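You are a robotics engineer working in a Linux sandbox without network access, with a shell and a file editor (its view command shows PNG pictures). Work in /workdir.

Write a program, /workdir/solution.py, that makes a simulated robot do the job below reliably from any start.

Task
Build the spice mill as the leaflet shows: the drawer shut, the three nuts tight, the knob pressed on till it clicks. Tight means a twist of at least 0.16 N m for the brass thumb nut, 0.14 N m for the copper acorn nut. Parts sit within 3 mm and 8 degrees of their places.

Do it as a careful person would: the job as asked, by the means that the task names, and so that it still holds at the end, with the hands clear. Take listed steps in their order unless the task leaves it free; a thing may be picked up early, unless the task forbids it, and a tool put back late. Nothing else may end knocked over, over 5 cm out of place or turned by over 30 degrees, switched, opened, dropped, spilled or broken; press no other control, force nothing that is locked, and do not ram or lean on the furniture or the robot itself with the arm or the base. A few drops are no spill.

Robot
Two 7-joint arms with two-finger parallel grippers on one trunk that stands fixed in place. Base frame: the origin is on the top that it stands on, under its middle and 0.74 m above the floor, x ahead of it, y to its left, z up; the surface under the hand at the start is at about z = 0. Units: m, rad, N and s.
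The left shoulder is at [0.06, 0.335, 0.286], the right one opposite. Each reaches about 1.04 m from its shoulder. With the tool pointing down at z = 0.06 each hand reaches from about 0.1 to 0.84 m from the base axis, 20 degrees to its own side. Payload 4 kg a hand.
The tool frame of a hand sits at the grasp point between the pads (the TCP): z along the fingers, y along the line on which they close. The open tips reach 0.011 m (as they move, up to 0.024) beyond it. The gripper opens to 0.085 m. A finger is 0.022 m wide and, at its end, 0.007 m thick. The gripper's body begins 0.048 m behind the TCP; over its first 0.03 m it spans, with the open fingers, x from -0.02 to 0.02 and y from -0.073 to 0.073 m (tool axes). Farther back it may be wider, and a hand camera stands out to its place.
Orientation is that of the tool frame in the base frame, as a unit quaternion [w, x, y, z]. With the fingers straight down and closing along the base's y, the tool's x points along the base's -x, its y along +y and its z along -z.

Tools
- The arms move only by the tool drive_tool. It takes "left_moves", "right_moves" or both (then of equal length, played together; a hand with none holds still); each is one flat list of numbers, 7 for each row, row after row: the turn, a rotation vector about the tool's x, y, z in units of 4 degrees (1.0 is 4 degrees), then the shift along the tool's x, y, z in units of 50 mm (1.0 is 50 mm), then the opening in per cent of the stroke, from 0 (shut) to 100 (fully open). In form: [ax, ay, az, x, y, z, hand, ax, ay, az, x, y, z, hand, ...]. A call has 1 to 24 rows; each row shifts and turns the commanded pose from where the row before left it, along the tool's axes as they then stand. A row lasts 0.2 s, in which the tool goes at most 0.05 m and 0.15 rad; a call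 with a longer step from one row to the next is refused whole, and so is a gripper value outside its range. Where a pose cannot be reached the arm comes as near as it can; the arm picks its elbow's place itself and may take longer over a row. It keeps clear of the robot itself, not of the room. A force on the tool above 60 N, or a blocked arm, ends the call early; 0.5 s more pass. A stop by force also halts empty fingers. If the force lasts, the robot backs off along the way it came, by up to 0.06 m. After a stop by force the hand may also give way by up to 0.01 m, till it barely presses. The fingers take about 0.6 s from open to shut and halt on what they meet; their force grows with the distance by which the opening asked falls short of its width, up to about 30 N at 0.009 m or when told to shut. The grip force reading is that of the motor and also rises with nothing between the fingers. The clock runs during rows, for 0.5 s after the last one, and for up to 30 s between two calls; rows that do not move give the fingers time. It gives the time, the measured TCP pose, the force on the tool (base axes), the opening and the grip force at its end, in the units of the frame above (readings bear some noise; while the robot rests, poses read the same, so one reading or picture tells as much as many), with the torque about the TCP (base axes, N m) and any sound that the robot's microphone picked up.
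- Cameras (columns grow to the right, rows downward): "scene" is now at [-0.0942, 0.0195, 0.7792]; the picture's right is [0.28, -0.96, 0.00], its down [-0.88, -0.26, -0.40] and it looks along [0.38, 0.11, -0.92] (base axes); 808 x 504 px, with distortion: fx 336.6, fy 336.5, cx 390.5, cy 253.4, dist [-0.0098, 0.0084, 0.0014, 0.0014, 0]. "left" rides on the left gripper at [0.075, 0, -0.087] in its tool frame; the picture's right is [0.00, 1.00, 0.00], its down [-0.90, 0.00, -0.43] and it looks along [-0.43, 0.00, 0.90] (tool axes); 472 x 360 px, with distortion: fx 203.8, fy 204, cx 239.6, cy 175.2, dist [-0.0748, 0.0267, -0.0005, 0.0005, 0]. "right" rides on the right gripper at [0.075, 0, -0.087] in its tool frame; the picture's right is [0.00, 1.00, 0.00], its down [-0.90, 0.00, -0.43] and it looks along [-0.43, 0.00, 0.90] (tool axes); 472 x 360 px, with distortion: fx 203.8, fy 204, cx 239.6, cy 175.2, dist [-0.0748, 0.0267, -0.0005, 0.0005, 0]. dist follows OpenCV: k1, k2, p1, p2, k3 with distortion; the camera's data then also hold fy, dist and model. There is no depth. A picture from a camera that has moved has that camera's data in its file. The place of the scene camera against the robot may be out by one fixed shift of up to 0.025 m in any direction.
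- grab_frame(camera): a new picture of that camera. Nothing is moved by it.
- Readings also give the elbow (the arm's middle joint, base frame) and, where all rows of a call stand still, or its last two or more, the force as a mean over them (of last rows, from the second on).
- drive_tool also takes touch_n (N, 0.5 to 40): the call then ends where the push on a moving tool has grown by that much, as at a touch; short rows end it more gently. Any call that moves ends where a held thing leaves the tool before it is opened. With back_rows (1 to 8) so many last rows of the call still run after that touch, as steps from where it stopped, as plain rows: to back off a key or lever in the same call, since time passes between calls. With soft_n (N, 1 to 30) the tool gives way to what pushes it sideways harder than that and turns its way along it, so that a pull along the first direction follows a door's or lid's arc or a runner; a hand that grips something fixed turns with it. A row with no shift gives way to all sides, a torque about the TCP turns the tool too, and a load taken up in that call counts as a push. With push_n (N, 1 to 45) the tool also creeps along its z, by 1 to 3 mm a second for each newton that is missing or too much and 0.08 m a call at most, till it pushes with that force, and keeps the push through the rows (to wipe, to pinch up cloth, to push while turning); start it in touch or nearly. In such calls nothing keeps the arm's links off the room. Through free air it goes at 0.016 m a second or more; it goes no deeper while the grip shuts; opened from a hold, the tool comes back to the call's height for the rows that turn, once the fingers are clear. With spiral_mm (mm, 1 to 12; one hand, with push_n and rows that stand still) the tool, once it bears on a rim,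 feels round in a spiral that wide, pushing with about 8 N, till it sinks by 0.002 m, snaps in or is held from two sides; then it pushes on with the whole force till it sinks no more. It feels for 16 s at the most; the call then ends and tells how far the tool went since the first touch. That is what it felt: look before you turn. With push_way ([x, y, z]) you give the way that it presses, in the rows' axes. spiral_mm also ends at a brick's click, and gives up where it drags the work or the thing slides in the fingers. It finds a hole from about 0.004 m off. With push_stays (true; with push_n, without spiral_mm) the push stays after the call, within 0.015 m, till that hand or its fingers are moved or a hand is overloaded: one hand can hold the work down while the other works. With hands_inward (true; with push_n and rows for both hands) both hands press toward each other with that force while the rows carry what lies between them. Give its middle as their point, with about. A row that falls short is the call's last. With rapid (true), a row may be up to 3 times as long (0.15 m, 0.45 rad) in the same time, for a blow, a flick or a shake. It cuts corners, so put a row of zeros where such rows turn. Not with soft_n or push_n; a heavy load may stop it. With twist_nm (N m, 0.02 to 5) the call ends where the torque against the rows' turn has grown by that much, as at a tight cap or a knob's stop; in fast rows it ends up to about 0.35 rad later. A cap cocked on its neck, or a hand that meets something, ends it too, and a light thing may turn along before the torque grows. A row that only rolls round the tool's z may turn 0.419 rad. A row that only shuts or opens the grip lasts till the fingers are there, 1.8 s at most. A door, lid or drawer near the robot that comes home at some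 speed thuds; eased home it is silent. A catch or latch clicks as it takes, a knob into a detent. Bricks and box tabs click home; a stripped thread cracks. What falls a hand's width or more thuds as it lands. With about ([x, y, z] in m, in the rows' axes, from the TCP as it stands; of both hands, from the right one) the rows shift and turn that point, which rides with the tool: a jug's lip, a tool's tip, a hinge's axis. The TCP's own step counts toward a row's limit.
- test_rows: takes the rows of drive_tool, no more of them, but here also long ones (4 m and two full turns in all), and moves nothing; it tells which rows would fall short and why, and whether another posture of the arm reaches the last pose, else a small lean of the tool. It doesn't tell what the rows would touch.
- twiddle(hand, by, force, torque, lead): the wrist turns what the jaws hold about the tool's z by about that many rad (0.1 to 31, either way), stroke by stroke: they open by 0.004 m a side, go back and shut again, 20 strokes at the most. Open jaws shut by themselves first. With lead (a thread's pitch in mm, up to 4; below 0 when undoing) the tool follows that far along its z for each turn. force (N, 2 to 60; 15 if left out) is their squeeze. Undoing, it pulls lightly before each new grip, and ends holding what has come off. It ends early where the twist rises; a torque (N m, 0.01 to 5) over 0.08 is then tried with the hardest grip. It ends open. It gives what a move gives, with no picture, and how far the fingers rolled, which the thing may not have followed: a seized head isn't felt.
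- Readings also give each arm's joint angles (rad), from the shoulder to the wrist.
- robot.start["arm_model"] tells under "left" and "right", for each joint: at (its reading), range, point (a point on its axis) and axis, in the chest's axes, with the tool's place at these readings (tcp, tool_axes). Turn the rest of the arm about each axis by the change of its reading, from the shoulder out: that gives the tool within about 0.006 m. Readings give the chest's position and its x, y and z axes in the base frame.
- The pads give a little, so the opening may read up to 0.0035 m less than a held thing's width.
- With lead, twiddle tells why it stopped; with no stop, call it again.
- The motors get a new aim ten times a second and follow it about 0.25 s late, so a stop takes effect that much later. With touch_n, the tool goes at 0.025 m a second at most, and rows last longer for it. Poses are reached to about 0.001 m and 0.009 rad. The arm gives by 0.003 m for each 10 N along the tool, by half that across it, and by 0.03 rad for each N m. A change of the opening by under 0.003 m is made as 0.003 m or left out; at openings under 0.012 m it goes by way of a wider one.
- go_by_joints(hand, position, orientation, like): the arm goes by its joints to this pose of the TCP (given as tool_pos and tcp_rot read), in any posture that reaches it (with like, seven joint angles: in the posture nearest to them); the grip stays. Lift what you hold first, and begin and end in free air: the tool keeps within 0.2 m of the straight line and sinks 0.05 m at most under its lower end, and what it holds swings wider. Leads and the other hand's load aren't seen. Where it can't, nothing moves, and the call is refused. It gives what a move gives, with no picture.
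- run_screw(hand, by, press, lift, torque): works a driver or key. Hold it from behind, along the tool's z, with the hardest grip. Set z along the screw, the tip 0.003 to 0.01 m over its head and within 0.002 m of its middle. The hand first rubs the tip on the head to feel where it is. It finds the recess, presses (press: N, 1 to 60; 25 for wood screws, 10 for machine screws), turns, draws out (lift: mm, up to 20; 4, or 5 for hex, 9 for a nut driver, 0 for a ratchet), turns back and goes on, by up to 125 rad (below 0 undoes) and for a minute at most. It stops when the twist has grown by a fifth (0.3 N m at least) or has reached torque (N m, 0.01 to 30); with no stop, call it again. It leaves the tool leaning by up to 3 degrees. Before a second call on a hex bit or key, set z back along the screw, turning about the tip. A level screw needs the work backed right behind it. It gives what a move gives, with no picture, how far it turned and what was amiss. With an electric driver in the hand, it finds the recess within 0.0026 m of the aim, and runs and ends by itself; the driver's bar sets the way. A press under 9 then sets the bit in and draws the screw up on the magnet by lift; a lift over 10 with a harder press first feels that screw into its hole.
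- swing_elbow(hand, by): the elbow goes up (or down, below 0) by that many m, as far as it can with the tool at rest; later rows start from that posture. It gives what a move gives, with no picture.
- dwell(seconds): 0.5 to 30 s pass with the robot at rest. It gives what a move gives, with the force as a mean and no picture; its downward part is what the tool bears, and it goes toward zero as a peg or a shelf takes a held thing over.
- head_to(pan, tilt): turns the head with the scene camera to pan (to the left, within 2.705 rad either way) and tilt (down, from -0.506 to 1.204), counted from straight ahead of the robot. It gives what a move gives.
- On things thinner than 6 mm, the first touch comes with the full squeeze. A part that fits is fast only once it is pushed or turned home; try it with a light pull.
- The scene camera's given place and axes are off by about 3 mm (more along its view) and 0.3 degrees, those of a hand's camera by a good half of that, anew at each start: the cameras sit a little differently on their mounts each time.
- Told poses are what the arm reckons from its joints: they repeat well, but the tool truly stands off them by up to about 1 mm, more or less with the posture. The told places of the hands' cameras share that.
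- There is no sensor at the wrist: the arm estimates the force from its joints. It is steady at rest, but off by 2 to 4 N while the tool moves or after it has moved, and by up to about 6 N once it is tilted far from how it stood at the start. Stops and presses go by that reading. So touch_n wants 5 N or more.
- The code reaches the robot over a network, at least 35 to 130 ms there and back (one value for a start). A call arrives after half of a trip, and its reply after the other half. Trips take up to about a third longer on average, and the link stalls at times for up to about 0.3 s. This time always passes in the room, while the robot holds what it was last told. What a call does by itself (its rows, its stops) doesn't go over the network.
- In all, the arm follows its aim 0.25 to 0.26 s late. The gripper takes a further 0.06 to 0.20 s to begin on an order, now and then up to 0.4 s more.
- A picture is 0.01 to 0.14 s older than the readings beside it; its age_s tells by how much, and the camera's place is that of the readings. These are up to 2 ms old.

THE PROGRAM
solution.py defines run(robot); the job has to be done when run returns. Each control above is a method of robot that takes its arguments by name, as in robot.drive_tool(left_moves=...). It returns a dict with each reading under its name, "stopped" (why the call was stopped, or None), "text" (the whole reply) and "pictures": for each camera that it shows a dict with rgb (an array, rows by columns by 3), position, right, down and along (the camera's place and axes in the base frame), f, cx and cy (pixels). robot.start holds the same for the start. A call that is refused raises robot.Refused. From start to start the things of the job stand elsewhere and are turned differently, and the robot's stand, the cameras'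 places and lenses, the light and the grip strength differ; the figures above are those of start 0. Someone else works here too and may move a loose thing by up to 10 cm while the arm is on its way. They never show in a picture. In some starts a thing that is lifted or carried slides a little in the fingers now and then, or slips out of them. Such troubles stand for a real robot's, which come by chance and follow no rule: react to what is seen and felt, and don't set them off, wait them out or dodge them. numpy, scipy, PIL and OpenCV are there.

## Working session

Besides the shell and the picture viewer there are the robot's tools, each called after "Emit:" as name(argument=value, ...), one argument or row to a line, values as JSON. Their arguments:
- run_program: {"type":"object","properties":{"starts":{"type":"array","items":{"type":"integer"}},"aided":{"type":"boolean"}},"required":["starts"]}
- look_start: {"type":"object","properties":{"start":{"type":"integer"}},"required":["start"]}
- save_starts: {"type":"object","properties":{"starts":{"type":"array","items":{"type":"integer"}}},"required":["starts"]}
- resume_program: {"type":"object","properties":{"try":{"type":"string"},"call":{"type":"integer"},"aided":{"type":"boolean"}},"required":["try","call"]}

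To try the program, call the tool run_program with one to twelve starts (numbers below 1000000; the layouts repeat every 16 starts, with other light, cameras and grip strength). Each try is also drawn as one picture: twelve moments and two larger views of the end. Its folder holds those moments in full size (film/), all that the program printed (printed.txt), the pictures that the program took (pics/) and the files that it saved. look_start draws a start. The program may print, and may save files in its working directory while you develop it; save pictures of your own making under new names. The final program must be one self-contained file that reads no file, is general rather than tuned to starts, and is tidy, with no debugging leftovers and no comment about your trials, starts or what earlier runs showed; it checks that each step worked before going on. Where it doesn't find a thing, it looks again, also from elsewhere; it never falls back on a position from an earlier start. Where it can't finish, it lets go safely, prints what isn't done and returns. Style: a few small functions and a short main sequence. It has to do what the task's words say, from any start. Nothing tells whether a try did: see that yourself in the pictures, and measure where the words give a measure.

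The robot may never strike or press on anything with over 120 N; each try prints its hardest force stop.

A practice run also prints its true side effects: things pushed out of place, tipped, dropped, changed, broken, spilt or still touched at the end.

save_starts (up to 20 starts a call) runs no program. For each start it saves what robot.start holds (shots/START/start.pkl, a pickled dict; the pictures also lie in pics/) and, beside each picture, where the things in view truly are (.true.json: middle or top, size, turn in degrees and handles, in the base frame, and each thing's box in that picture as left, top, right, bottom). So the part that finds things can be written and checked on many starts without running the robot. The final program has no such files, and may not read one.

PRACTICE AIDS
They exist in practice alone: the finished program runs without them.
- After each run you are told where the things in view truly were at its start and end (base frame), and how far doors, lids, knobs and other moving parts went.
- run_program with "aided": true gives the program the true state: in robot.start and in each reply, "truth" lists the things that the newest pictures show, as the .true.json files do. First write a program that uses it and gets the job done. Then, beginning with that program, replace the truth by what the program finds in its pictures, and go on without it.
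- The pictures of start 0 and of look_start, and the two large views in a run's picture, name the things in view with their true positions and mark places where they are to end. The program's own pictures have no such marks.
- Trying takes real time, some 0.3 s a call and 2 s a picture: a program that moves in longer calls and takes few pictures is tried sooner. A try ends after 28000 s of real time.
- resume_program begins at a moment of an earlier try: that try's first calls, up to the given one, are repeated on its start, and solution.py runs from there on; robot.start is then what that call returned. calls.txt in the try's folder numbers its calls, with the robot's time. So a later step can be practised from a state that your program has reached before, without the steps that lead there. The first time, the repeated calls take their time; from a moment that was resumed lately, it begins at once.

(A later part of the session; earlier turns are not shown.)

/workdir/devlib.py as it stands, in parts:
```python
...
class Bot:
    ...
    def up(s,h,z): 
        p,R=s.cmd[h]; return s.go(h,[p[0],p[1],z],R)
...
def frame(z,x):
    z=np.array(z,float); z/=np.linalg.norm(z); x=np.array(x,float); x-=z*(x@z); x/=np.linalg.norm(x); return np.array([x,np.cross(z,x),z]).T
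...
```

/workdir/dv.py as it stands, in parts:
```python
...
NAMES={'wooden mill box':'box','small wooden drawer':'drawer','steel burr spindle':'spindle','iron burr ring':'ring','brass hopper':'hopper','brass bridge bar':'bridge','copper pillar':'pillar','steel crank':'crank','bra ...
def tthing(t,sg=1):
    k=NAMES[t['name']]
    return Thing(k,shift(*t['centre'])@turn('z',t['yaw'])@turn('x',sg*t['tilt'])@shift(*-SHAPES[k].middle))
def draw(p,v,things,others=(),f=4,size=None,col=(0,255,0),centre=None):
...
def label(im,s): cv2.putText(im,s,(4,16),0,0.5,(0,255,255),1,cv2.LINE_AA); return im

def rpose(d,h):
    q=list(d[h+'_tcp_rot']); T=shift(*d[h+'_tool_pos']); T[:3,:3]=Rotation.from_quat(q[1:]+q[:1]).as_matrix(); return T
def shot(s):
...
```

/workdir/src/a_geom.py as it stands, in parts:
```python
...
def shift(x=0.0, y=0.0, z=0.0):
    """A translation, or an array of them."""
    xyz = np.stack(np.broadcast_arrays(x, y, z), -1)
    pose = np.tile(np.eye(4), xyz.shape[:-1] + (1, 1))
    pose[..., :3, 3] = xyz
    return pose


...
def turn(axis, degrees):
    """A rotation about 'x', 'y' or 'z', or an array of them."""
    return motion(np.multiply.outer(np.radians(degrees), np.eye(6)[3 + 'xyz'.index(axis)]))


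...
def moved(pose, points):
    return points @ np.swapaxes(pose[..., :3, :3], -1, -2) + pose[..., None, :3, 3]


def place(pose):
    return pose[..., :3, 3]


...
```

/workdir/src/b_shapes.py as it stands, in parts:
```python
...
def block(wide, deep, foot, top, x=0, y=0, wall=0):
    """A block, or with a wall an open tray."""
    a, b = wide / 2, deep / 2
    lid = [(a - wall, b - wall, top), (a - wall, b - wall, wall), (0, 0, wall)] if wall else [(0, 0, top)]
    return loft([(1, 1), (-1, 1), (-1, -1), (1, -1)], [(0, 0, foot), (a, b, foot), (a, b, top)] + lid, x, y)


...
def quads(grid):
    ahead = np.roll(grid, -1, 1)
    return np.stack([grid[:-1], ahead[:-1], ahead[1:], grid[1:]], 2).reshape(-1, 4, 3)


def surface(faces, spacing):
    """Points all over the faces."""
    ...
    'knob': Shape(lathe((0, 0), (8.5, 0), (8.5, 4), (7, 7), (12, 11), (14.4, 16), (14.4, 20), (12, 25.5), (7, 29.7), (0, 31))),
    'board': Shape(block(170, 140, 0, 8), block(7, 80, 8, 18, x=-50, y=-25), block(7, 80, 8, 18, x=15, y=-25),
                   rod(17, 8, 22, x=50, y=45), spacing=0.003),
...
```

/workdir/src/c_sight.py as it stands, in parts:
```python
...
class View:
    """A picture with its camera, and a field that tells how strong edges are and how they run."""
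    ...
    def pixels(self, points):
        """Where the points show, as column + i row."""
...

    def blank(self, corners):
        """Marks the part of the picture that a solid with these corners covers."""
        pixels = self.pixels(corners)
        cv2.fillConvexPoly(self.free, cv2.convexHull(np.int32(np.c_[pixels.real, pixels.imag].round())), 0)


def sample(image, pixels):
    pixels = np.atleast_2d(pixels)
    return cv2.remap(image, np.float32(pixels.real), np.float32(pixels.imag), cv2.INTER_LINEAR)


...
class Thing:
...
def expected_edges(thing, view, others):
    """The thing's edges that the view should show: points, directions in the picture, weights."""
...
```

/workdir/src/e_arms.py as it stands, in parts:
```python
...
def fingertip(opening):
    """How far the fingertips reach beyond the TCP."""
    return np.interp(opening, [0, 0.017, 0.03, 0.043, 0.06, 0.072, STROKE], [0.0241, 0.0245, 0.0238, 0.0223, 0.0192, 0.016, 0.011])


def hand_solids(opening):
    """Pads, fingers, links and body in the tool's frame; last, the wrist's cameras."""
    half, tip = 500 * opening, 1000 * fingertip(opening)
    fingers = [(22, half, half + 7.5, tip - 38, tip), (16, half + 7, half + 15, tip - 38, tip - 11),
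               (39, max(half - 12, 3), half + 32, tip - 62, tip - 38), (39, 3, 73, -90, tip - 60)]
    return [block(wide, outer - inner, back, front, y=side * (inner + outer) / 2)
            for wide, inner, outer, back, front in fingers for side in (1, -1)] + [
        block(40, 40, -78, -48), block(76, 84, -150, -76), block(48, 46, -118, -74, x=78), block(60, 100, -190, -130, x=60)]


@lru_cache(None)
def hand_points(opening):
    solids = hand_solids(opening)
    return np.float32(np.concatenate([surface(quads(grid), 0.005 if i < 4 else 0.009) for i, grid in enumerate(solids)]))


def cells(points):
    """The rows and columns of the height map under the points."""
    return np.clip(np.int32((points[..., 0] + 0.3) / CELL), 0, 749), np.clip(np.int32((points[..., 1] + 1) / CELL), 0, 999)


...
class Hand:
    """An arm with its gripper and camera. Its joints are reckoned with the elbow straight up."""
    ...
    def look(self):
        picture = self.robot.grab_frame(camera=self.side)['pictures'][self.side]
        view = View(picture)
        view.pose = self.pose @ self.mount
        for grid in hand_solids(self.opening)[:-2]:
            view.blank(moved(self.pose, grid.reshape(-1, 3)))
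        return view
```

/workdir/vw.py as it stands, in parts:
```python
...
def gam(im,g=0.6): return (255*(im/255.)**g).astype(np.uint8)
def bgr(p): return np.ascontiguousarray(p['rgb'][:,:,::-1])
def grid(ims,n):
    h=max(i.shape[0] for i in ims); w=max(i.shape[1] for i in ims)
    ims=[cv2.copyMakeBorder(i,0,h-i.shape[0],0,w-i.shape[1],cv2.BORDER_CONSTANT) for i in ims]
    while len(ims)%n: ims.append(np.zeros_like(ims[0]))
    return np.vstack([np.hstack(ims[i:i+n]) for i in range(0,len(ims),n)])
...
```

```bash
cd /workdir; cat dv.py t4.py; cat devlib.py
```

```text
import sys,glob,pickle,time,json
for f in sorted(glob.glob('/workdir/src/[a-y]*.py')): exec(compile(open(f).read(),f,'exec'))
from vw import gam,bgr,grid,up
np.set_printoptions(precision=4,suppress=True,linewidth=170)
NAMES={'wooden mill box':'box','small wooden drawer':'drawer','steel burr spindle':'spindle','iron burr ring':'ring','brass hopper':'hopper','brass bridge bar':'bridge','copper pillar':'pillar','steel crank':'crank','brass thumb nut':'thumb nut','copper acorn nut':'acorn nut','black crank knob':'knob','wooden parts board':'board','leaflet':'leaflet'}
def tthing(t,sg=1):
    k=NAMES[t['name']]
    return Thing(k,shift(*t['centre'])@turn('z',t['yaw'])@turn('x',sg*t['tilt'])@shift(*-SHAPES[k].middle))
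def draw(p,v,things,others=(),f=4,size=None,col=(0,255,0),centre=None):
    E=[expected_edges(t,v,others) for t in things]; pt=np.concatenate([e[0] for e in E]); w=np.concatenate([e[2] for e in E])
    px=v.pixels(pt); c=v.pixels(things[0].middle if centre is None else centre)
    if size is None:
        r=max(14,1.25*max(abs((px-c).real).max(),abs((px-c).imag).max())) if len(px) else 50; size=380; f=size/2/r
    M=np.float32([[f,0,size/2-f*c.real],[0,f,size/2-f*c.imag]])
    im=cv2.warpAffine(gam(bgr(p),0.75),M,(size,size),flags=cv2.INTER_CUBIC)
    for q in (px-c)*f+size/2*(1+1j): cv2.circle(im,(int(q.real*8),int(q.imag*8)),6,col,-1,cv2.LINE_AA,3)
    return im
def label(im,s): cv2.putText(im,s,(4,16),0,0.5,(0,255,255),1,cv2.LINE_AA); return im

def rpose(d,h):
    q=list(d[h+'_tcp_rot']); T=shift(*d[h+'_tool_pos']); T[:3,:3]=Rotation.from_quat(q[1:]+q[:1]).as_matrix(); return T
def shot(s):
    d=pickle.load(open(f'shots/{s}/start.pkl','rb')); P=[d['pictures'][c] for c in('scene','left','right')]; V=[View(P[0])]
    for h,p in zip(('left','right'),P[1:]):
        v=View(p); v.pose=rpose(d,h)@camera_mount(p); V.append(v)
        for g in hand_solids(0.0853)[:-2]: v.blank(moved(rpose(d,h),g.reshape(-1,3)))
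    T={}
    for c in('scene','left','right'):
        for t in json.load(open(f'shots/{s}/pics/000_{c}.true.json'))['things']: T[t['name'],tuple(t['centre'])]=t
    return d,P,V,list(T.values())
from dv import *
import devlib
class R: start=pickle.load(open('shots/13/start.pkl','rb'))
H={h:Hand(R,h) for h in('left','right')}
for h,a in H.items():
    k=devlib.Kin(R.start,h)
    for j in(READY,PARKED,np.array([-.5,.6,1.5,.7,1.,.9])):
        T=a.tool(j); p,Rm,_,_=k.fk([-j[0],j[1],0,j[2],a.sign*j[3],j[4],a.sign*j[5]]); print(h,place(T),p,abs(Rm-T[:3,:3]).max(),abs(a.joints(T)-j).max())
print(len(hand_points(0.03)))
ims=[]
d,P,V,T=shot(13); TH=[tthing(t) for t in T]; t0=time.time(); Heights(TH); print(time.time()-t0)
for k in('leaflet','board'):
    t=[t for t in TH if t.kind==k]
    ims.append(draw(P[2],V[2],t,f=1.5 if k=='leaflet' else 4,size=540))
P=pickle.load(open('runs/008_start13/pics.pkl','rb'))
for i,w in((0,.0715),(3,.0493),(6,.0167),(12,.0288)):
    p=P[i]; v=View(p); v.pose=H['left'].mount
    for g in hand_solids(w)[:-2]: v.blank(g.reshape(-1,3))
    im=gam(bgr(p),0.6); im[...,2][v.free==0]+=60; ims.append(up(im[150:,60:420],1.75))
cv2.imwrite('v/a.png',grid(ims,3))
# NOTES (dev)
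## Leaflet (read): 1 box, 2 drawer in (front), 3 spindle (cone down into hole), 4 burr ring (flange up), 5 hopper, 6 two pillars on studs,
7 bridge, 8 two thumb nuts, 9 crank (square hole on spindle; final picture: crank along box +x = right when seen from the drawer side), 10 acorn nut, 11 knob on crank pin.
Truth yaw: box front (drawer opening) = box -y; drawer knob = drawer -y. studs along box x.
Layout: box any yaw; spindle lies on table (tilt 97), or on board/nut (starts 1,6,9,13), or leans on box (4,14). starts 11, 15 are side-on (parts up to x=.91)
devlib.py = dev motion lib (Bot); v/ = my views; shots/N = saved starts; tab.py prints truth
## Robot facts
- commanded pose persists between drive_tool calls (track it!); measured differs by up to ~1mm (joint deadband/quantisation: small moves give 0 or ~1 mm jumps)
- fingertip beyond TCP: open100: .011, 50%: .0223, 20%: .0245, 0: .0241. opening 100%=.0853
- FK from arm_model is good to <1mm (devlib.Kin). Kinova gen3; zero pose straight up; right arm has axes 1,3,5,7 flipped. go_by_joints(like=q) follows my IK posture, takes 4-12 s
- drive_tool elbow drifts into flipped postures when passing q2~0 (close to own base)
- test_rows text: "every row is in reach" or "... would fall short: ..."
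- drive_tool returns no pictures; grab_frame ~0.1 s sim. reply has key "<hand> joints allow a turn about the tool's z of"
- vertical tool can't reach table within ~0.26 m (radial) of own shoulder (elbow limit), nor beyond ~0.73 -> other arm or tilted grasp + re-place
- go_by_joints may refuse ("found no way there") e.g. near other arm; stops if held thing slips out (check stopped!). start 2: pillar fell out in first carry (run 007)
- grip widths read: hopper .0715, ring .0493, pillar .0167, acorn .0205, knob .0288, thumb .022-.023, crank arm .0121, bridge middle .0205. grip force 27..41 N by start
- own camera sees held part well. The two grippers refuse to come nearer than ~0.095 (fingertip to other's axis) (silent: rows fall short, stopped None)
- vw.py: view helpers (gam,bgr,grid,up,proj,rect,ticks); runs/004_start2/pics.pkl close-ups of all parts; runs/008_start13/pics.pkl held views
## Geometry (mm; about truth centres)
box: base plate 132x113x8, body ~117x97, top plate ~127x107 z 62..72, hole d40, bearing disc d25 z~55 w/ funnel d10->5.5, studs d6 at x=+-50 top z127; opening 58 wide z 8..43 in -y face; brass label above it
drawer: body 56 wide y -33..+56, h~32; front plate 68 wide y -39..-33 h39; knob d14 to y=-56 at z~20
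spindle (s along axis from centre): pin -56..-49 d5, cone -49..-26 d30->9, shaft d9 to 41.5, square 7 to 50.5, thread d6 to 56. lying: axis dir = truth yaw+-90
bridge 120x20x8, bar 13.5 wide, holes d7.5 at +-50, d12 middle; on board rails z18..26. crank: hub 18sq (hole 7.5sq) at -36, pin d5.5 top z24 at +36 (boss d18), arm 12 wide
import numpy as np, cv2, pickle, time
from scipy.spatial.transform import Rotation as Rot
np.set_printoptions(precision=4, suppress=True, linewidth=160)
CAM_P=np.array([0.075,0,-0.087]); a_=np.radians(25.5)
CAM_R=np.array([[0,1,0],[-np.cos(a_),0,-np.sin(a_)],[-np.sin(a_),0,np.cos(a_)]]).T
def quat2R(q): return Rot.from_quat([q[1],q[2],q[3],q[0]]).as_matrix()
def R2quat(R):
    q=Rot.from_matrix(R).as_quat(); return [q[3],q[0],q[1],q[2]]
def rz(a): return Rot.from_rotvec([0,0,a]).as_matrix()
def ry(a): return Rot.from_rotvec([0,a,0]).as_matrix()
def rx(a): return Rot.from_rotvec([a,0,0]).as_matrix()
DOWN=np.diag([-1.,1,-1])
class Bot:
    def __init__(s,robot):
        s.r=robot; s.last=robot.start; s.open={'left':100,'right':100}; s.pics=[]
        s.cmd={h:s.pose(h) for h in s.open}; s.kin={h:Kin(robot.start,h) for h in s.open} 
        for h in s.open: s.open[h]=100 if s.last[h+'_opening']>0.084 else (0 if s.last[h+'_grasp_force']>10 else s.last[h+'_opening']/0.0853*100)
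    def pose(s,h): return np.array(s.last[h+'_tool_pos']),quat2R(s.last[h+'_tcp_rot'])
    def call(s,name,**k):
        s.last=getattr(s.r,name)(**k); return s.last
    def rows(s,h,way,step=0.048,turn=0.14):
        p,R=s.cmd[h]; rows=[]
        for P,Q in way:
            P=np.array(P,float); Q=R if Q is None else Q
            rv=Rot.from_matrix(R.T@Q).as_rotvec()
            n=max(1,int(np.ceil(max(np.linalg.norm(P-p)/step,np.linalg.norm(rv)/turn))))
            d=(P-p)/n; dR=Rot.from_rotvec(rv/n).as_matrix()
            for i in range(n):
                rows.append(list(rv/n/np.radians(4))+list(R.T@d/0.05)+[s.open[h]]); R=R@dR
            p=P
        return rows
    def play(s,h,rows,**k):
        for i in range(0,len(rows),24):
            r=s.call('drive_tool',**{h+'_moves':[float(x) for row in rows[i:i+24] for x in row]},**k)
            if r['stopped']:
                print('STOP',r['stopped'][:110]); s.cmd[h]=s.pose(h); break
            p,R=s.cmd[h]
            for row in rows[i:i+24]:
                p=p+R@np.array(row[3:6])*0.05; R=R@Rot.from_rotvec(np.array(row[:3])*np.radians(4)).as_matrix()
            s.cmd[h]=(p,R)
            if any(x in k for x in('push_n','soft_n')) or np.linalg.norm(p-s.pose(h)[0])>0.008: s.cmd[h]=s.pose(h)
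        return r
    def posture(s,h,P,R):
        k=s.kin[h]; sg=1 if h=='left' else -1; W=np.array(P)-R[:,2]*0.31
        az=np.arctan2(W[1]-sg*0.33,W[0]-0.06); best=None
        for q5 in(0,1.2,-1.2):
          for q7 in(-2,0,2):
            q=k.ik(np.array(P),R,[-sg*az,0.5,0,1.5,q5,1.1,q7])
            if q is None: continue
            q=(q+np.pi)%(2*np.pi)-np.pi
            if (q<k.rng[:,0]).any() or (q>k.rng[:,1]).any(): continue
            c=abs(q[2])+0.2*abs(q[4])
            if best is None or c<best[0]: best=(c,q)
        return None if best is None else best[1]
    def jump(s,h,P,R):
        q=s.posture(h,P,R); kw={} if q is None else dict(like=[float(x) for x in q])
        r=s.call('go_by_joints',hand=h,position=[float(x) for x in P],orientation=R2quat(R),**kw); s.cmd[h]=(np.array(P,float),R)
        if r['stopped']: print('JSTOP',r['stopped']); s.info(h); s.cmd[h]=s.pose(h)
        return r
    def up(s,h,z): 
        p,R=s.cmd[h]; return s.go(h,[p[0],p[1],z],R)
    def fine(s,h,P,R=None,tol=0.0004,n=6):
        P=np.array(P,float); s.go(h,P,R,step=0.02)
        for i in range(n):
            e=P-s.pose(h)[0]
            if np.linalg.norm(e[:2])<tol: break
            s.go(h,s.cmd[h][0]+e*0.7)
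        return (s.pose(h)[0]-P)*1000
    def info(s,h,tag=''):
        r=s.last; print(tag,'t',r['time'],'p',r[h+'_tool_pos'],'F',r[h+'_ft_force'],'M',r[h+'_torque'],'w',r[h+'_opening'],r[h+'_grasp_force'],{k:v for k,v in r.items() if 'sound' in k} or '')
    def truth(s,cam='scene'):
        T={}
        for t in s.r.grab_frame(camera=cam)['truth']: T.setdefault(t['name'].split()[-1] if 'nut' not in t['name'] else t['name'].split()[1],[]).append(t)
        return T
    def rest(s,h):
        sg=1 if h=='left' else -1
        s.up(h,max(0.3,s.cmd[h][0][2])); s.jump(h,[0.33,sg*0.45,0.35],rz(np.pi)@DOWN)
    def go(s,h,P,Q=None,step=0.048,turn=0.14,**k): return s.play(h,s.rows(h,[(P,Q)],step,turn),**k)
    def grip(s,h,o,n=1):
        s.open[h]=o; return s.play(h,[[0]*6+[o]]*n)
    def pic(s,c,tag=''):
        r=s.r.grab_frame(camera=c); p=dict(r['pictures'][c]); p['tag']=tag; p['cam']=c
        p['read']={k:v for k,v in r.items() if k not in('pictures','text')}
        s.pics.append(p); return p
    def save(s,name='pics.pkl'): pickle.dump(s.pics,open(name,'wb'))
def tool_for_cam(c,look,yaw):
    """camera at c looking at look; picture's down leans along yaw"""
    z=np.array(look,float)-c; z/=np.linalg.norm(z)
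    x=np.array([-np.sin(yaw),np.cos(yaw),0]); x-=z*(x@z); x/=np.linalg.norm(x)
    C=np.array([x,np.cross(z,x),z]).T
    R=C@CAM_R.T
    return c-R@CAM_P,R

class Kin:
    def __init__(s,start,h):
        m=start.get('arm_model',ARM)[h]; s.at=np.array(m['at']); s.rng=np.array(m['range'])
        c=np.array(start['chest position'])
        s.pt=np.array(m['point'])+c; s.ax=np.array(m['axis']); s.ax/=np.linalg.norm(s.ax,axis=1)[:,None]
        s.tcp=np.array(m['tcp'])+c; s.R0=Rot.from_matrix(np.array(m['tool_axes']).T).as_matrix(); s.h=h
    def fk(s,q):
        R=np.eye(3); t=np.zeros(3); P=[];A=[]
        for i in range(7):
            P.append(R@s.pt[i]+t); A.append(R@s.ax[i])
            Ri=cv2.Rodrigues(s.ax[i]*(q[i]-s.at[i]))[0]
            t=t+R@(s.pt[i]-Ri@s.pt[i]); R=R@Ri
        return R@s.tcp+t,R@s.R0,np.array(P),np.array(A)
    def ik(s,p,R,q,it=60):
        q=np.array(q,float)
        for k in range(it):
            p1,R1,P,A=s.fk(q)
            e=np.r_[p-p1,0.3*cv2.Rodrigues(R@R1.T)[0].ravel()]
            if np.abs(e).max()<1e-4: return q
            J=np.vstack([np.cross(A,p1-P).T,0.3*A.T])
            d=J.T@np.linalg.solve(J@J.T+1e-4*np.eye(6),e); q+=d/max(1,np.abs(d).max()/0.4)
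        return None

ARM={'left': {'at': [-0.0185, 0.33598, 0.71017, 1.39731, -0.21782, 1.48737, -2.42234], 'range': [[-3.05433, 3.05433], [-2.19911, 2.19911], [-3.05433, 3.05433], [0.03491, 2.53073], [-3.05433, 3.05433], [-2.04204, 2.04204], [-3.05433, 3.05433]], 'point': [[0.06, 0.33, -0.1283], [0.0599, 0.3354, 0.0], [0.1291, 0.343, 0.1987], [0.2025, 0.3396, 0.3959], [0.3628, 0.4716, 0.3772], [0.4424, 0.5409, 0.3684], [0.4425, 0.5408, 0.2009]], 'axis': [[0.0, 0.0, -1.0], [-0.0185, 0.9998, 0.0], [0.3296, 0.0061, 0.9441], [-0.6295, 0.7467, 0.2149], [0.75, 0.6562, -0.0833], [-0.6585, 0.7526, -0.0003], [0.0002, -0.0002, -1.0]], 'slides': [False, False, False, False, False, False, False], 'tcp': [0.4426, 0.5407, 0.0589], 'tool_axes': [[-1.0, 0.0004, -0.0002], [0.0004, 1.0, -0.0002], [0.0002, -0.0002, -1.0]]}, 'right': {'at': [0.83252, 0.39252, 0.00367, 1.3652, -0.00209, 1.3837, 2.31169], 'range': [[-3.05433, 3.05433], [-2.19911, 2.19911], [-3.05433, 3.05433], [0.03491, 2.53073], [-3.05433, 3.05433], [-2.04204, 2.04204], [-3.05433, 3.05433]], 'point': [[0.06, -0.33, -0.1283], [0.064, -0.3336, 0.0], [0.1228, -0.2784, 0.1944], [0.1723, -0.2146, 0.3888], [0.306, -0.0593, 0.35], [0.3761, 0.0176, 0.3304], [0.376, 0.0178, 0.1629]], 'axis': [[0.0, 0.0, 1.0], [-0.7397, 0.673, 0.0], [-0.2574, -0.2829, -0.924], [-0.7374, 0.6754, -0.0014], [-0.6638, -0.7244, 0.1859], [-0.7372, 0.6757, 0.0007], [0.0004, -0.0006, 1.0]], 'slides': [False, False, False, False, False, False, False], 'tcp': [0.3759, 0.0179, 0.0209], 'tool_axes': [[-1.0, 0.0011, 0.0004], [0.0011, 1.0, 0.0006], [-0.0004, 0.0006, -1.0]]}}

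def tprint(T,*names):
    for n in names:
        for t in T.get(n,[]): print('   T',n,t['centre'],t['yaw'],t['tilt'],t['foot_top_z'],{k:v for k,v in t.items() if k not in('name','centre','size','yaw','tilt','foot_top_z','box')} or '')
def frame(z,x):
    z=np.array(z,float); z/=np.linalg.norm(z); x=np.array(x,float); x-=z*(x@z); x/=np.linalg.norm(x); return np.array([x,np.cross(z,x),z]).T
Z=np.array([0,0,1.])
def boxpose(b):
    T=b.truth(); return np.array(T['box'][0]['centre'])*[1,1,0],rz(np.radians(T['box'][0]['yaw']))
def pick(b,h,t,gz,R,ahead=0.018,pre=100,dx=0):
    c=np.array(t['centre'])*[1,1,0]; c[2]=t['foot_top_z'][0]; p=c+[0,0,gz]-R[:,2]*ahead+R[:,0]*dx
    b.grip(h,pre); b.jump(h,p*[1,1,0]+[0,0,0.22],R); b.fine(h,p,R); b.grip(h,0); b.info(h,t['name']); rel=b.pose(h)[1].T@(c-b.pose(h)[0]); rel[1]=0
    b.up(h,0.24); return rel
def put(b,h,name,rel,X,R,z0,z1,pre=100,release=True):
    p=X*[1,1,0]-R@rel
    b.jump(h,p+[0,0,0.2],R); print(b.fine(h,p+[0,0,z0],R)); b.pic(h,name); tprint(b.truth(h),name)
    b.go(h,b.cmd[h][0]+[0,0,z1-z0],step=0.002,touch_n=6); b.info(h,'down'); b.pic(h,name); print('foot',(b.pose(h)[0]+R@rel)[2]); tprint(b.truth(h),name)
    if release: b.grip(h,pre); b.up(h,0.22); b.pic(h,name); tprint(b.truth(h),name,'box','spindle')
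def extra(r): return [l for l in r['text'].split('\n') if not l.startswith(('left_','right_','chest','head','time'))],r['stopped']
def twid(b,h,name,**k):
    r=b.call('twiddle',hand=h,**k); print(extra(r)); b.info(h); tprint(b.truth(h),name,'box','spindle')
    b.cmd[h]=b.pose(h); b.open[h]=r[h+'_opening']/0.000853; return r
```

View /workdir/start0/pics/000_scene.png

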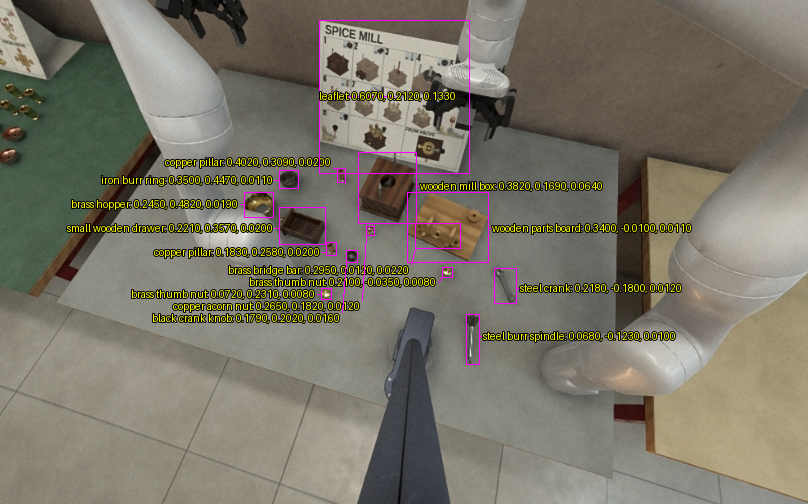

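```bash
cd /workdir; cat vw.py tab.py; cat e11.py; ls shots/0 shots/0/pics; cat shots/0/pics/000_scene.true.json | head -60
```

```text
import cv2,numpy as np,pickle
def gam(im,g=0.6): return (255*(im/255.)**g).astype(np.uint8)
def bgr(p): return np.ascontiguousarray(p['rgb'][:,:,::-1])
def grid(ims,n):
    h=max(i.shape[0] for i in ims); w=max(i.shape[1] for i in ims)
    ims=[cv2.copyMakeBorder(i,0,h-i.shape[0],0,w-i.shape[1],cv2.BORDER_CONSTANT) for i in ims]
    while len(ims)%n: ims.append(np.zeros_like(ims[0]))
    return np.vstack([np.hstack(ims[i:i+n]) for i in range(0,len(ims),n)])
def up(im,f): return cv2.resize(im,None,fx=f,fy=f,interpolation=cv2.INTER_CUBIC)
def proj(p,X):
    X=np.atleast_2d(X)-p['position']; z=X@p['along']; x=X@p['right']/z; y=X@p['down']/z
    k1,k2,p1,p2,_=p['dist']; r=x*x+y*y; s=1+k1*r+k2*r*r
    return np.stack([p['f']*(x*s+2*p1*x*y+p2*(r+2*x*x))+p['cx'],p['fy']*(y*s+p1*(r+2*y*y)+2*p2*x*y)+p['cy']],-1)
def rect(p,o,u,v,w,h,px=0.0002,interp=cv2.INTER_CUBIC):
    """picture resampled on plane o+u*a+v*b ; a right, b up"""
    a=np.arange(-w/2,w/2,px); b=-np.arange(-h/2,h/2,px)
    A,B=np.meshgrid(a,b); X=np.array(o)+A[...,None]*np.array(u)+B[...,None]*np.array(v)
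    q=proj(p,X.reshape(-1,3)).reshape(A.shape+(2,)).astype(np.float32)
    return cv2.remap(bgr(p),q[...,0],q[...,1],interp)
def ticks(im,w,h,px,step=0.005):
    im=im.copy(); H,W=im.shape[:2]
    for a in np.arange(-int(w/2/step),int(w/2/step)+1)*step:
        for b in np.arange(-int(h/2/step),int(h/2/step)+1)*step:
            x=int(round((a+w/2)/px)); y=int(round((h/2-b)/px))
            big=abs(a/0.01-round(a/0.01))<1e-3 and abs(b/0.01-round(b/0.01))<1e-3
            cv2.circle(im,(x,y),2 if big else 1,(0,0,255) if abs(a)<1e-6 or abs(b)<1e-6 else (255,255,0),-1)
    return im
import json,pickle,glob
from collections import defaultdict
D=defaultdict(list)
for s in range(16):
    seen={}
    for c in ['scene','left','right']:
        for t in json.load(open(f'shots/{s}/pics/000_{c}.true.json'))['things']:
            seen[(t['name'],tuple(t['centre']))]=(t,c) if (t['name'],tuple(t['centre'])) not in seen else seen[(t['name'],tuple(t['centre']))]
    for (n,_),(t,c) in seen.items(): D[n].append((s,t,c))
    d=pickle.load(open(f'shots/{s}/start.pkl','rb'))
    print(s,d['left_tool_pos'],d['right_tool_pos'],d['head pan, tilt'],d['chest position'],d['pictures']['scene']['position'],d['pictures']['scene']['f'],d['pictures']['left']['f'],d['pictures']['left']['rgb'].shape,d['pictures']['scene']['rgb'].shape)
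for n,l in D.items():
    print(n)
    for s,t,c in l: print('  ',s,t['centre'],t['size'],t['yaw'],t['tilt'],t['foot_top_z'],c if c!='scene' else '',{k:v for k,v in t.items() if k not in('name','centre','size','yaw','tilt','foot_top_z','box')} or '')
def run(robot):
    b=Bot(robot); b.rest('right'); h='left'; T=b.truth(); t=T['knob'][0]; R=rz(np.radians(120))@DOWN
    rel=pick(b,h,t,0.010,R,0.0215,70); b.pic(h,'held')
    T=b.truth(); S=np.array(T['spindle'][0]['centre'])*[1,1,0]; u=rz(np.radians(T['crank'][0]['yaw']))[:,0]; X=S+u*0.072; R=rz(np.radians(150))@DOWN
    b.jump(h,X+[0,0,0.24],R); b.go(h,X+[0,0,0.204],R); T=b.truth(h); tprint(T,'knob','crank'); b.pic(h)
    e=(X-T['knob'][0]['centre'])*[1,1,0]; print(e); b.go(h,b.cmd[h][0]+e+[0.002,0,0]); b.pic(h)
    r=b.play(h,[[0]*7]*2,push_n=8,spiral_mm=5); b.info(h,'spiral'); print(extra(r)); tprint(b.truth(h),'knob','crank','box'); b.pic(h)
    for f in(12,16,20,25,30,35,40,45):
        r=b.play(h,[[0]*7]*6,push_n=f); b.info(h,f); print(extra(r)); tprint(b.truth(h),'knob','crank','box')
    b.pic(h); b.grip(h,70); b.up(h,0.25); b.pic(h); tprint(b.truth(h),'knob','crank','box')
    b.save()
shots/0:
pics
start.pkl

shots/0/pics:
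000_left.json
000_left.png
000_left.true.json
000_right.json
000_right.png
000_right.true.json
000_scene.json
000_scene.png
000_scene.true.json
{"time_s": 0.0, "things": [{"name": "wooden mill box", "centre": [0.382, 0.169, 0.064], "size": [0.132, 0.113, 0.127], "yaw": 175.0, "tilt": 0, "foot_top_z": [0.0, 0.127], "box": [358, 152, 416, 223]}, {"name": "small wooden drawer", "centre": [0.221, 0.357, 0.02], "size": [0.068, 0.112, 0.039], "yaw": 176.0, "tilt": 0, "foot_top_z": [0.0, 0.039], "box": [279, 207, 325, 244]}, {"name": "steel burr spindle", "centre": [0.068, -0.123, 0.01], "size": [0.03, 0.03, 0.112], "yaw": 100.0, "tilt": 97, "foot_top_z": [-0.013, 0.033], "box": [466, 314, 479, 364]}, {"name": "iron burr ring", "centre": [0.35, 0.447, 0.011], "size": [0.048, 0.048, 0.022], "yaw": -83.0, "tilt": 0, "foot_top_z": [0.0, 0.022], "box": [279, 170, 298, 188]}, {"name": "brass hopper", "centre": [0.245, 0.482, 0.019], "size": [0.071, 0.071, 0.037], "yaw": 17.0, "tilt": 0, "foot_top_z": [0.0, 0.037], "box": [244, 192, 273, 217]}, {"name": "brass bridge bar", "centre": [0.295, 0.012, 0.022], "size": [0.12, 0.02, 0.008], "yaw": -101.0, "tilt": 0, "foot_top_z": [0.018, 0.026], "box": [415, 223, 460, 248]}, {"name": "copper pillar", "centre": [0.183, 0.258, 0.02], "size": [0.016, 0.016, 0.041], "yaw": -112.0, "tilt": 0, "foot_top_z": [0.0, 0.041], "box": [326, 242, 336, 255]}, {"name": "copper pillar", "centre": [0.402, 0.309, 0.02], "size": [0.016, 0.016, 0.041], "yaw": -139.0, "tilt": 0, "foot_top_z": [0.0, 0.041], "box": [337, 168, 345, 182]}, {"name": "steel crank", "centre": [0.218, -0.18, 0.012], "size": [0.09, 0.018, 0.024], "yaw": -147.0, "tilt": 0, "foot_top_z": [0.0, 0.024], "box": [494, 268, 516, 303]}, {"name": "brass thumb nut", "centre": [0.072, 0.231, 0.008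], "size": [0.023, 0.023, 0.015], "yaw": 101.0, "tilt": 0, "foot_top_z": [0.0, 0.015], "box": [321, 288, 331, 299]}, {"name": "brass thumb nut", "centre": [0.21, -0.035, 0.008], "size": [0.023, 0.023, 0.015], "yaw": -53.0, "tilt": 0, "foot_top_z": [0.0, 0.015], "box": [442, 267, 452, 277]}, {"name": "copper acorn nut", "centre": [0.265, 0.182, 0.012], "size": [0.021, 0.021, 0.024], "yaw": 17.0, "tilt": 0, "foot_top_z": [0.0, 0.024], "box": [366, 226, 374, 235]}, {"name": "black crank knob", "centre": [0.179, 0.202, 0.016], "size": [0.029, 0.029, 0.031], "yaw": -153.0, "tilt": 0, "foot_top_z": [0.0, 0.031], "box": [346, 250, 357, 262]}, {"name": "wooden parts board", "centre": [0.34, -0.01, 0.011], "size": [0.17, 0.14, 0.022], "yaw": -101.0, "tilt": 0, "foot_top_z": [0.0, 0.022], "box": [407, 192, 488, 262]}, {"name": "leaflet", "centre": [0.607, 0.212, 0.133], "size": [0.42, 0.193, 0.265], "yaw": -89.0, "tilt": 0, "foot_top_z": [0.0, 0.265], "box": [319, 20, 469, 173]}]}
```

```bash
cd /workdir; cat > t5.py <<'E'
from dv import *
ims=[]
for s in range(16):
    d,P,V,T=shot(s)
    L=[t for t in T if t['name']=='leaflet'][0]
    F=shift(*L['centre'][:2])@turn('z',L['yaw'])@shift(y=-.0965)
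    pts=np.array([t['centre'] for t in T if t['name']!='leaflet'])
    q=moved(inv(F),pts)
    print(s,d['head pan, tilt'],'leaf',place(F)[:2],L['yaw'],'robot in leaf',inv(F)[:2,3],'parts',q.min(0)[:2],q.max(0)[:2], 'hands',moved(inv(F),np.array([d['left_tool_pos'],d['right_tool_pos']])).round(2).tolist())
    im=gam(bgr(P[0]),0.8); 
    for q in V[0].pixels(expected_edges(Thing('leaflet',F),V[0],[])[0]): cv2.circle(im,(int(q.real),int(q.imag)),1,(0,255,0),-1)
    ims.append(label(cv2.resize(im,None,fx=.6,fy=.6,interpolation=cv2.INTER_AREA),str(s)))
cv2.imwrite('v/a.png',grid(ims,4))
E
python t5.py
```

```text
0 [0.288, 1.162] leaf [0.5105 0.2103] -89.0 robot in leaf [ 0.2014 -0.5141] parts [-0.2763 -0.4483] [ 0.3852 -0.1068] hands [[-0.33, -0.06, 0.34], [0.19, -0.14, 0.31]]
1 [-0.284, 1.066] leaf [ 0.5676 -0.0894] -88.0 robot in leaf [-0.1091 -0.5641] parts [-0.2599 -0.3765] [ 0.1955 -0.048 ] hands [[-0.26, -0.13, 0.3], [0.09, -0.15, 0.36]]
2 [0.288, 0.991] leaf [0.5309 0.1094] -95.0 robot in leaf [ 0.1553 -0.5193] parts [-0.3032 -0.3627] [ 0.3672 -0.084 ] hands [[-0.16, -0.08, 0.33], [0.23, -0.07, 0.32]]
3 [0.173, 1.175] leaf [0.5283 0.0106] -79.0 robot in leaf [-0.0904 -0.5206] parts [-0.3666 -0.4534] [ 0.3572 -0.0237] hands [[-0.15, -0.07, 0.33], [0.22, -0.07, 0.3]]
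4 [0.138, 1.084] leaf [0.5662 0.0758] -97.0 robot in leaf [ 0.1442 -0.5528] parts [-0.3376 -0.4249] [ 0.399  -0.0662] hands [[-0.07, -0.15, 0.34], [0.3, -0.03, 0.3]]
5 [0.082, 1.131] leaf [0.559  0.1558] -100.0 robot in leaf [ 0.2505 -0.5234] parts [-0.2125 -0.3741] [0.4703 0.0706] hands [[-0.13, -0.13, 0.36], [0.29, -0.15, 0.35]]
6 [0.178, 1.084] leaf [0.5197 0.1279] -81.0 robot in leaf [ 0.045  -0.5333] parts [-0.2771 -0.3763] [0.4319 0.0747] hands [[-0.02, -0.08, 0.29], [0.4, -0.12, 0.34]]
7 [0.354, 1.054] leaf [0.5759 0.1544] -95.0 robot in leaf [ 0.204  -0.5602] parts [-0.3606 -0.3948] [ 0.3186 -0.0575] hands [[-0.25, -0.17, 0.32], [0.21, -0.18, 0.3]]
8 [0.588, 1.072] leaf [0.4934 0.3166] -82.0 robot in leaf [ 0.2448 -0.5327] parts [-0.3872 -0.4253] [ 0.2649 -0.0667] hands [[-0.18, -0.07, 0.31], [0.23, -0.16, 0.31]]
9 [-0.178, 1.056] leaf [ 0.5694 -0.0363] -76.0 robot in leaf [-0.173  -0.5437] parts [-0.408  -0.4024] [ 0.4171 -0.0139] hands [[-0.17, -0.08, 0.29], [0.16, -0.12, 0.3]]
10 [-0.316, 1.073] leaf [ 0.5536 -0.0454] -88.0 robot in leaf [-0.0647 -0.5516] parts [-0.2537 -0.4094] [ 0.4557 -0.0645] hands [[-0.13, -0.01, 0.33], [0.25, -0.11, 0.28]]
11 [-0.302, 0.929] leaf [0.3968 0.305 ] 10.0 robot in leaf [-0.4437 -0.2314] parts [-0.2741 -0.4588] [ 0.4606 -0.0805] hands [[0.0, -0.13, 0.28], [-0.06, -0.48, 0.28]]
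12 [0.113, 1.059] leaf [0.5635 0.0947] -91.0 robot in leaf [ 0.1045 -0.5618] parts [-0.426  -0.3809] [ 0.4028 -0.02  ] hands [[-0.25, -0.15, 0.37], [0.14, -0.19, 0.31]]
13 [-0.024, 1.124] leaf [0.5356 0.0079] -87.0 robot in leaf [-0.0201 -0.5353] parts [-0.2474 -0.4066] [0.251  0.0142] hands [[-0.25, -0.04, 0.3], [0.26, -0.07, 0.34]]
14 [0.202, 1.131] leaf [ 0.5103 -0.0616] -101.0 robot in leaf [ 0.0369 -0.5126] parts [-0.3691 -0.3991] [0.3785 0.0429] hands [[-0.2, -0.12, 0.3], [0.2, 0.01, 0.35]]
15 [0.014, 0.988] leaf [ 0.5842 -0.1842] -173.0 robot in leaf [ 0.5574 -0.254 ] parts [-0.2965 -0.4388] [0.3725 0.0114] hands [[0.11, -0.37, 0.35], [0.15, -0.04, 0.36]]
```

View /workdir/v/a.png

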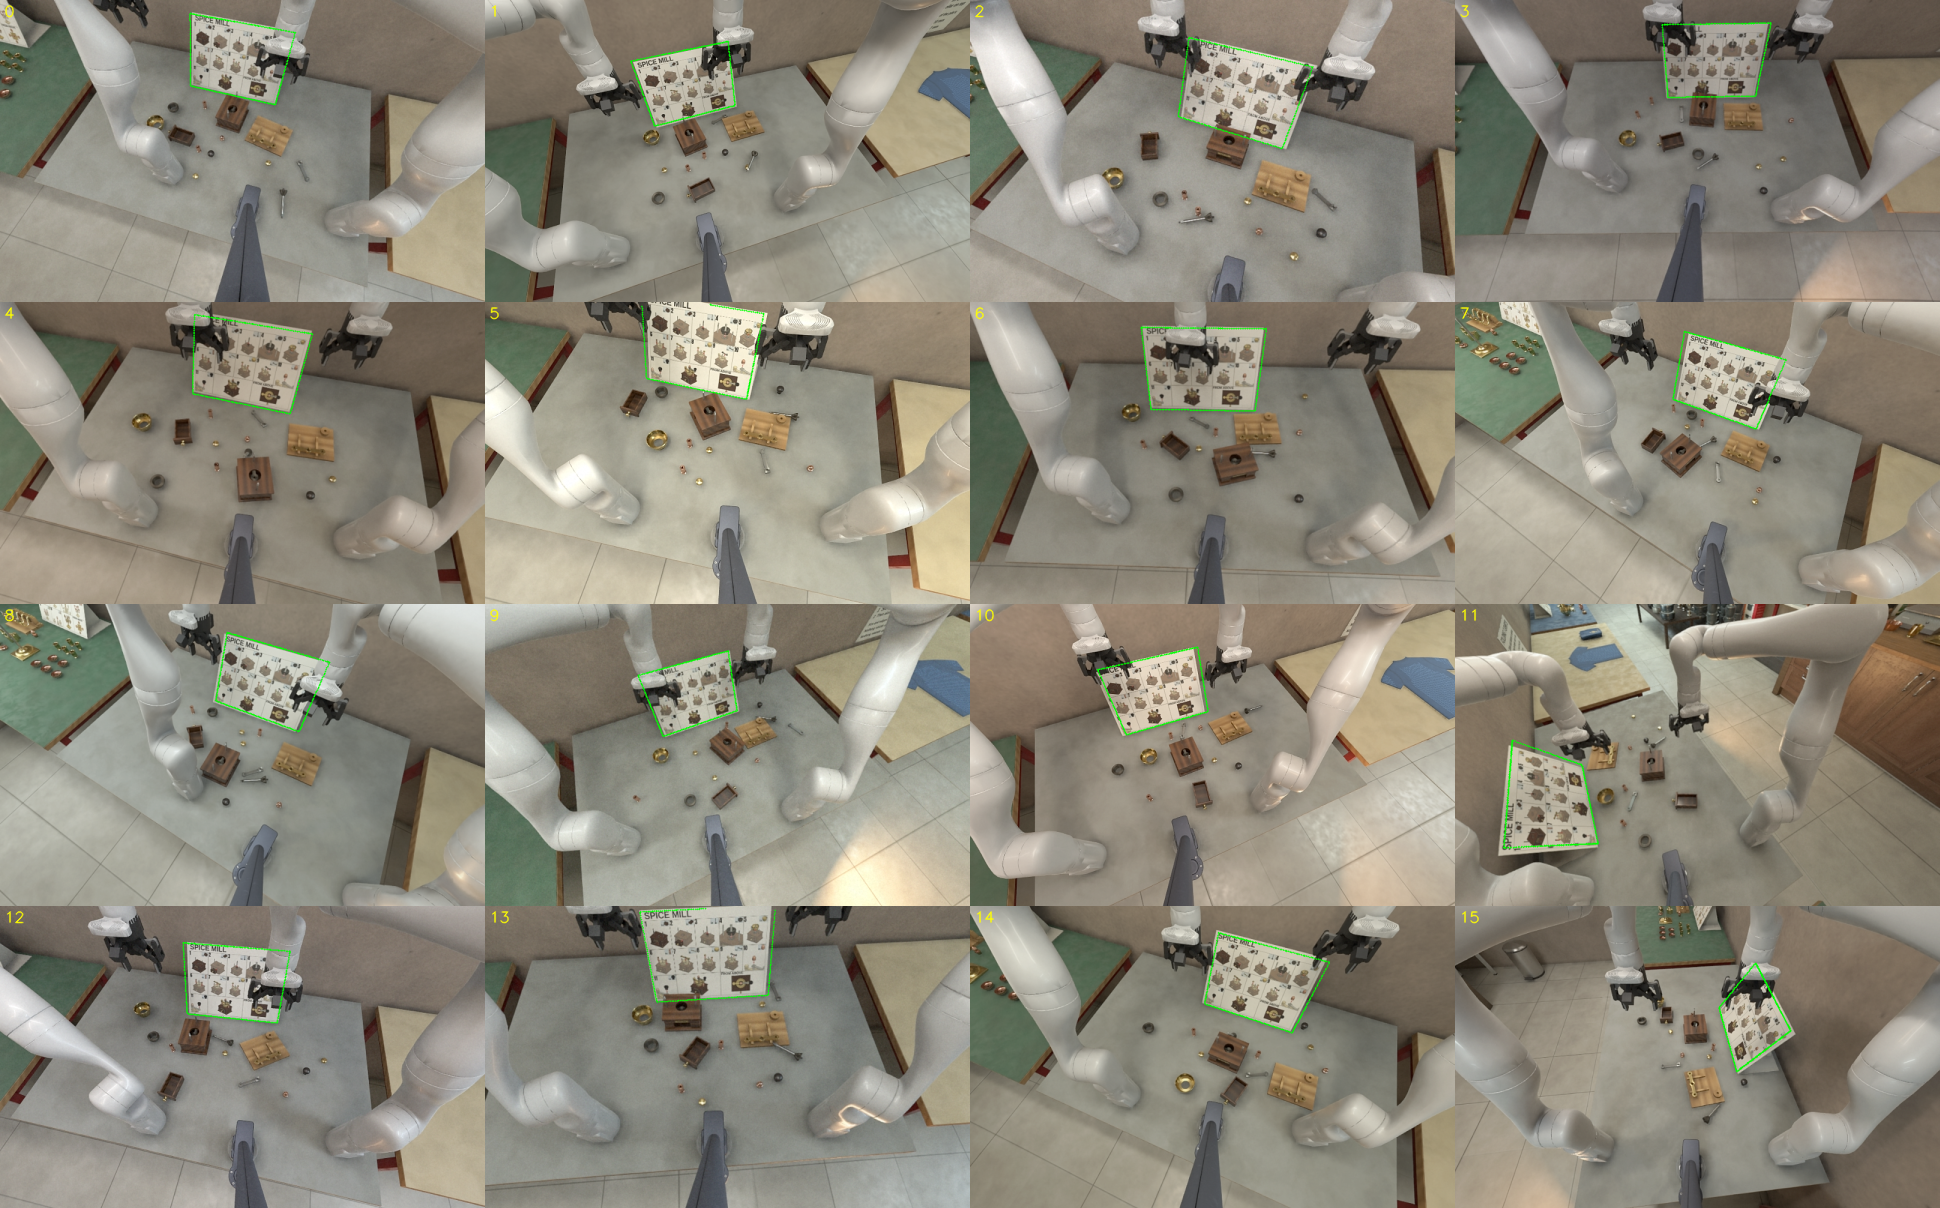

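```bash
cd /workdir; python - <<'E'
import re
s=open('src/e_arms.py').read()
a=s.index('def hand_solids'); b=s.index('def cells')
s=s[:a]+'''def hand_solids(opening):
    """The two fingers, the palm, the body and the cameras, in the tool's frame."""
    half, tip = 500 * opening, 1000 * fingertip(opening)
    sections = [(19.5, 4, 69, -78), (19.5, half - 1, half + 32, tip - 47), (19.5, half + 1, half + 25, tip - 40),
                (11, half, half + 17, tip - 38), (11, half, half + 14, tip - 20), (11, half, half + 7.5, tip - 10), (11, half, half + 7.5, tip)]
    finger = np.array([[(x, outer, z), (-x, outer, z), (-x, inner, z), (x, inner, z)] for x, inner, outer, z in sections]) / 1000
    return [finger, finger * (-1, -1, 1), block(20, 36, -78, -48), block(76, 84, -150, -76),
            block(48, 46, -118, -74, x=78), block(60, 100, -190, -130, x=60)]


@lru_cache(None)
def hand_points(opening):
    return np.float32(np.concatenate([surface(quads(grid), 0.007 if i < 2 else 0.01) for i, grid in enumerate(hand_solids(opening))]))


'''+s[b:]
s=s.replace('''        for grid in hand_solids(self.opening)[:-2]:
            view.blank(moved(self.pose, grid.reshape(-1, 3)))
''','''        view.blank(hand_solids(self.opening)[:4], self.pose)
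''')
open('src/e_arms.py','w').write(s)
s=open('src/c_sight.py').read()
a=s.index('    def blank'); b=s.index('def sample')
s=s[:a]+'''    def blank(self, solids, pose):
        """Marks the part of the picture that these solids cover."""
        for face in self.pixels(moved(pose, np.concatenate([quads(grid) for grid in solids]))):
            cv2.fillConvexPoly(self.free, np.int32(np.c_[face.real, face.imag].round()), 0)


'''+s[b:]
open('src/c_sight.py','w').write(s)
s=open('src/b_shapes.py').read()
s=s.replace("block(7, 80, 8, 18, x=-50, y=-25), block(7, 80, 8, 18, x=15, y=-25)","block(7, 80, 8, 18, x=-45, y=-25), block(7, 80, 8, 18, x=20, y=-25)")
open('src/b_shapes.py','w').write(s)
s=open('dv.py').read()
s=s.replace("for g in hand_solids(0.0853)[:-2]: v.blank(moved(rpose(d,h),g.reshape(-1,3)))","v.blank(hand_solids(0.0853)[:4],rpose(d,h))")
s=s.replace("""    k=NAMES[t['name']]
""","""    k=NAMES[t['name']]
    if k=='leaflet': return Thing(k,shift(*t['centre'][:2])@turn('z',t['yaw'])@shift(y=-.0965))
""")
open('dv.py','w').write(s)
E
cat > t4.py <<'E'
from dv import *
class R: start=pickle.load(open('shots/13/start.pkl','rb'))
H={h:Hand(R,h) for h in('left','right')}
print(len(hand_points(0.03)))
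ims=[]
P=pickle.load(open('runs/008_start13/pics.pkl','rb'))
for p,w in((P[0],.0715),(P[3],.0493),(P[6],.0167),(P[12],.0288),(R.start['pictures']['left'],.0853)):
    v=View(p); v.pose=H['left'].mount
    v.blank(hand_solids(w)[:4],SAME)
    im=gam(bgr(p),0.55); im[(cv2.dilate(v.free,np.ones((3,3)))>v.free)]=(0,0,255); ims.append(up(im[130:,40:440],1.6))
d,P,V,T=shot(13); TH=[tthing(t) for t in T]
ims.append(draw(P[2],V[2],[t for t in TH if t.kind=='board'],f=3.5,size=370))
cv2.imwrite('v/a.png',grid(ims,3))
E
python t4.py
```

```text
2426
```

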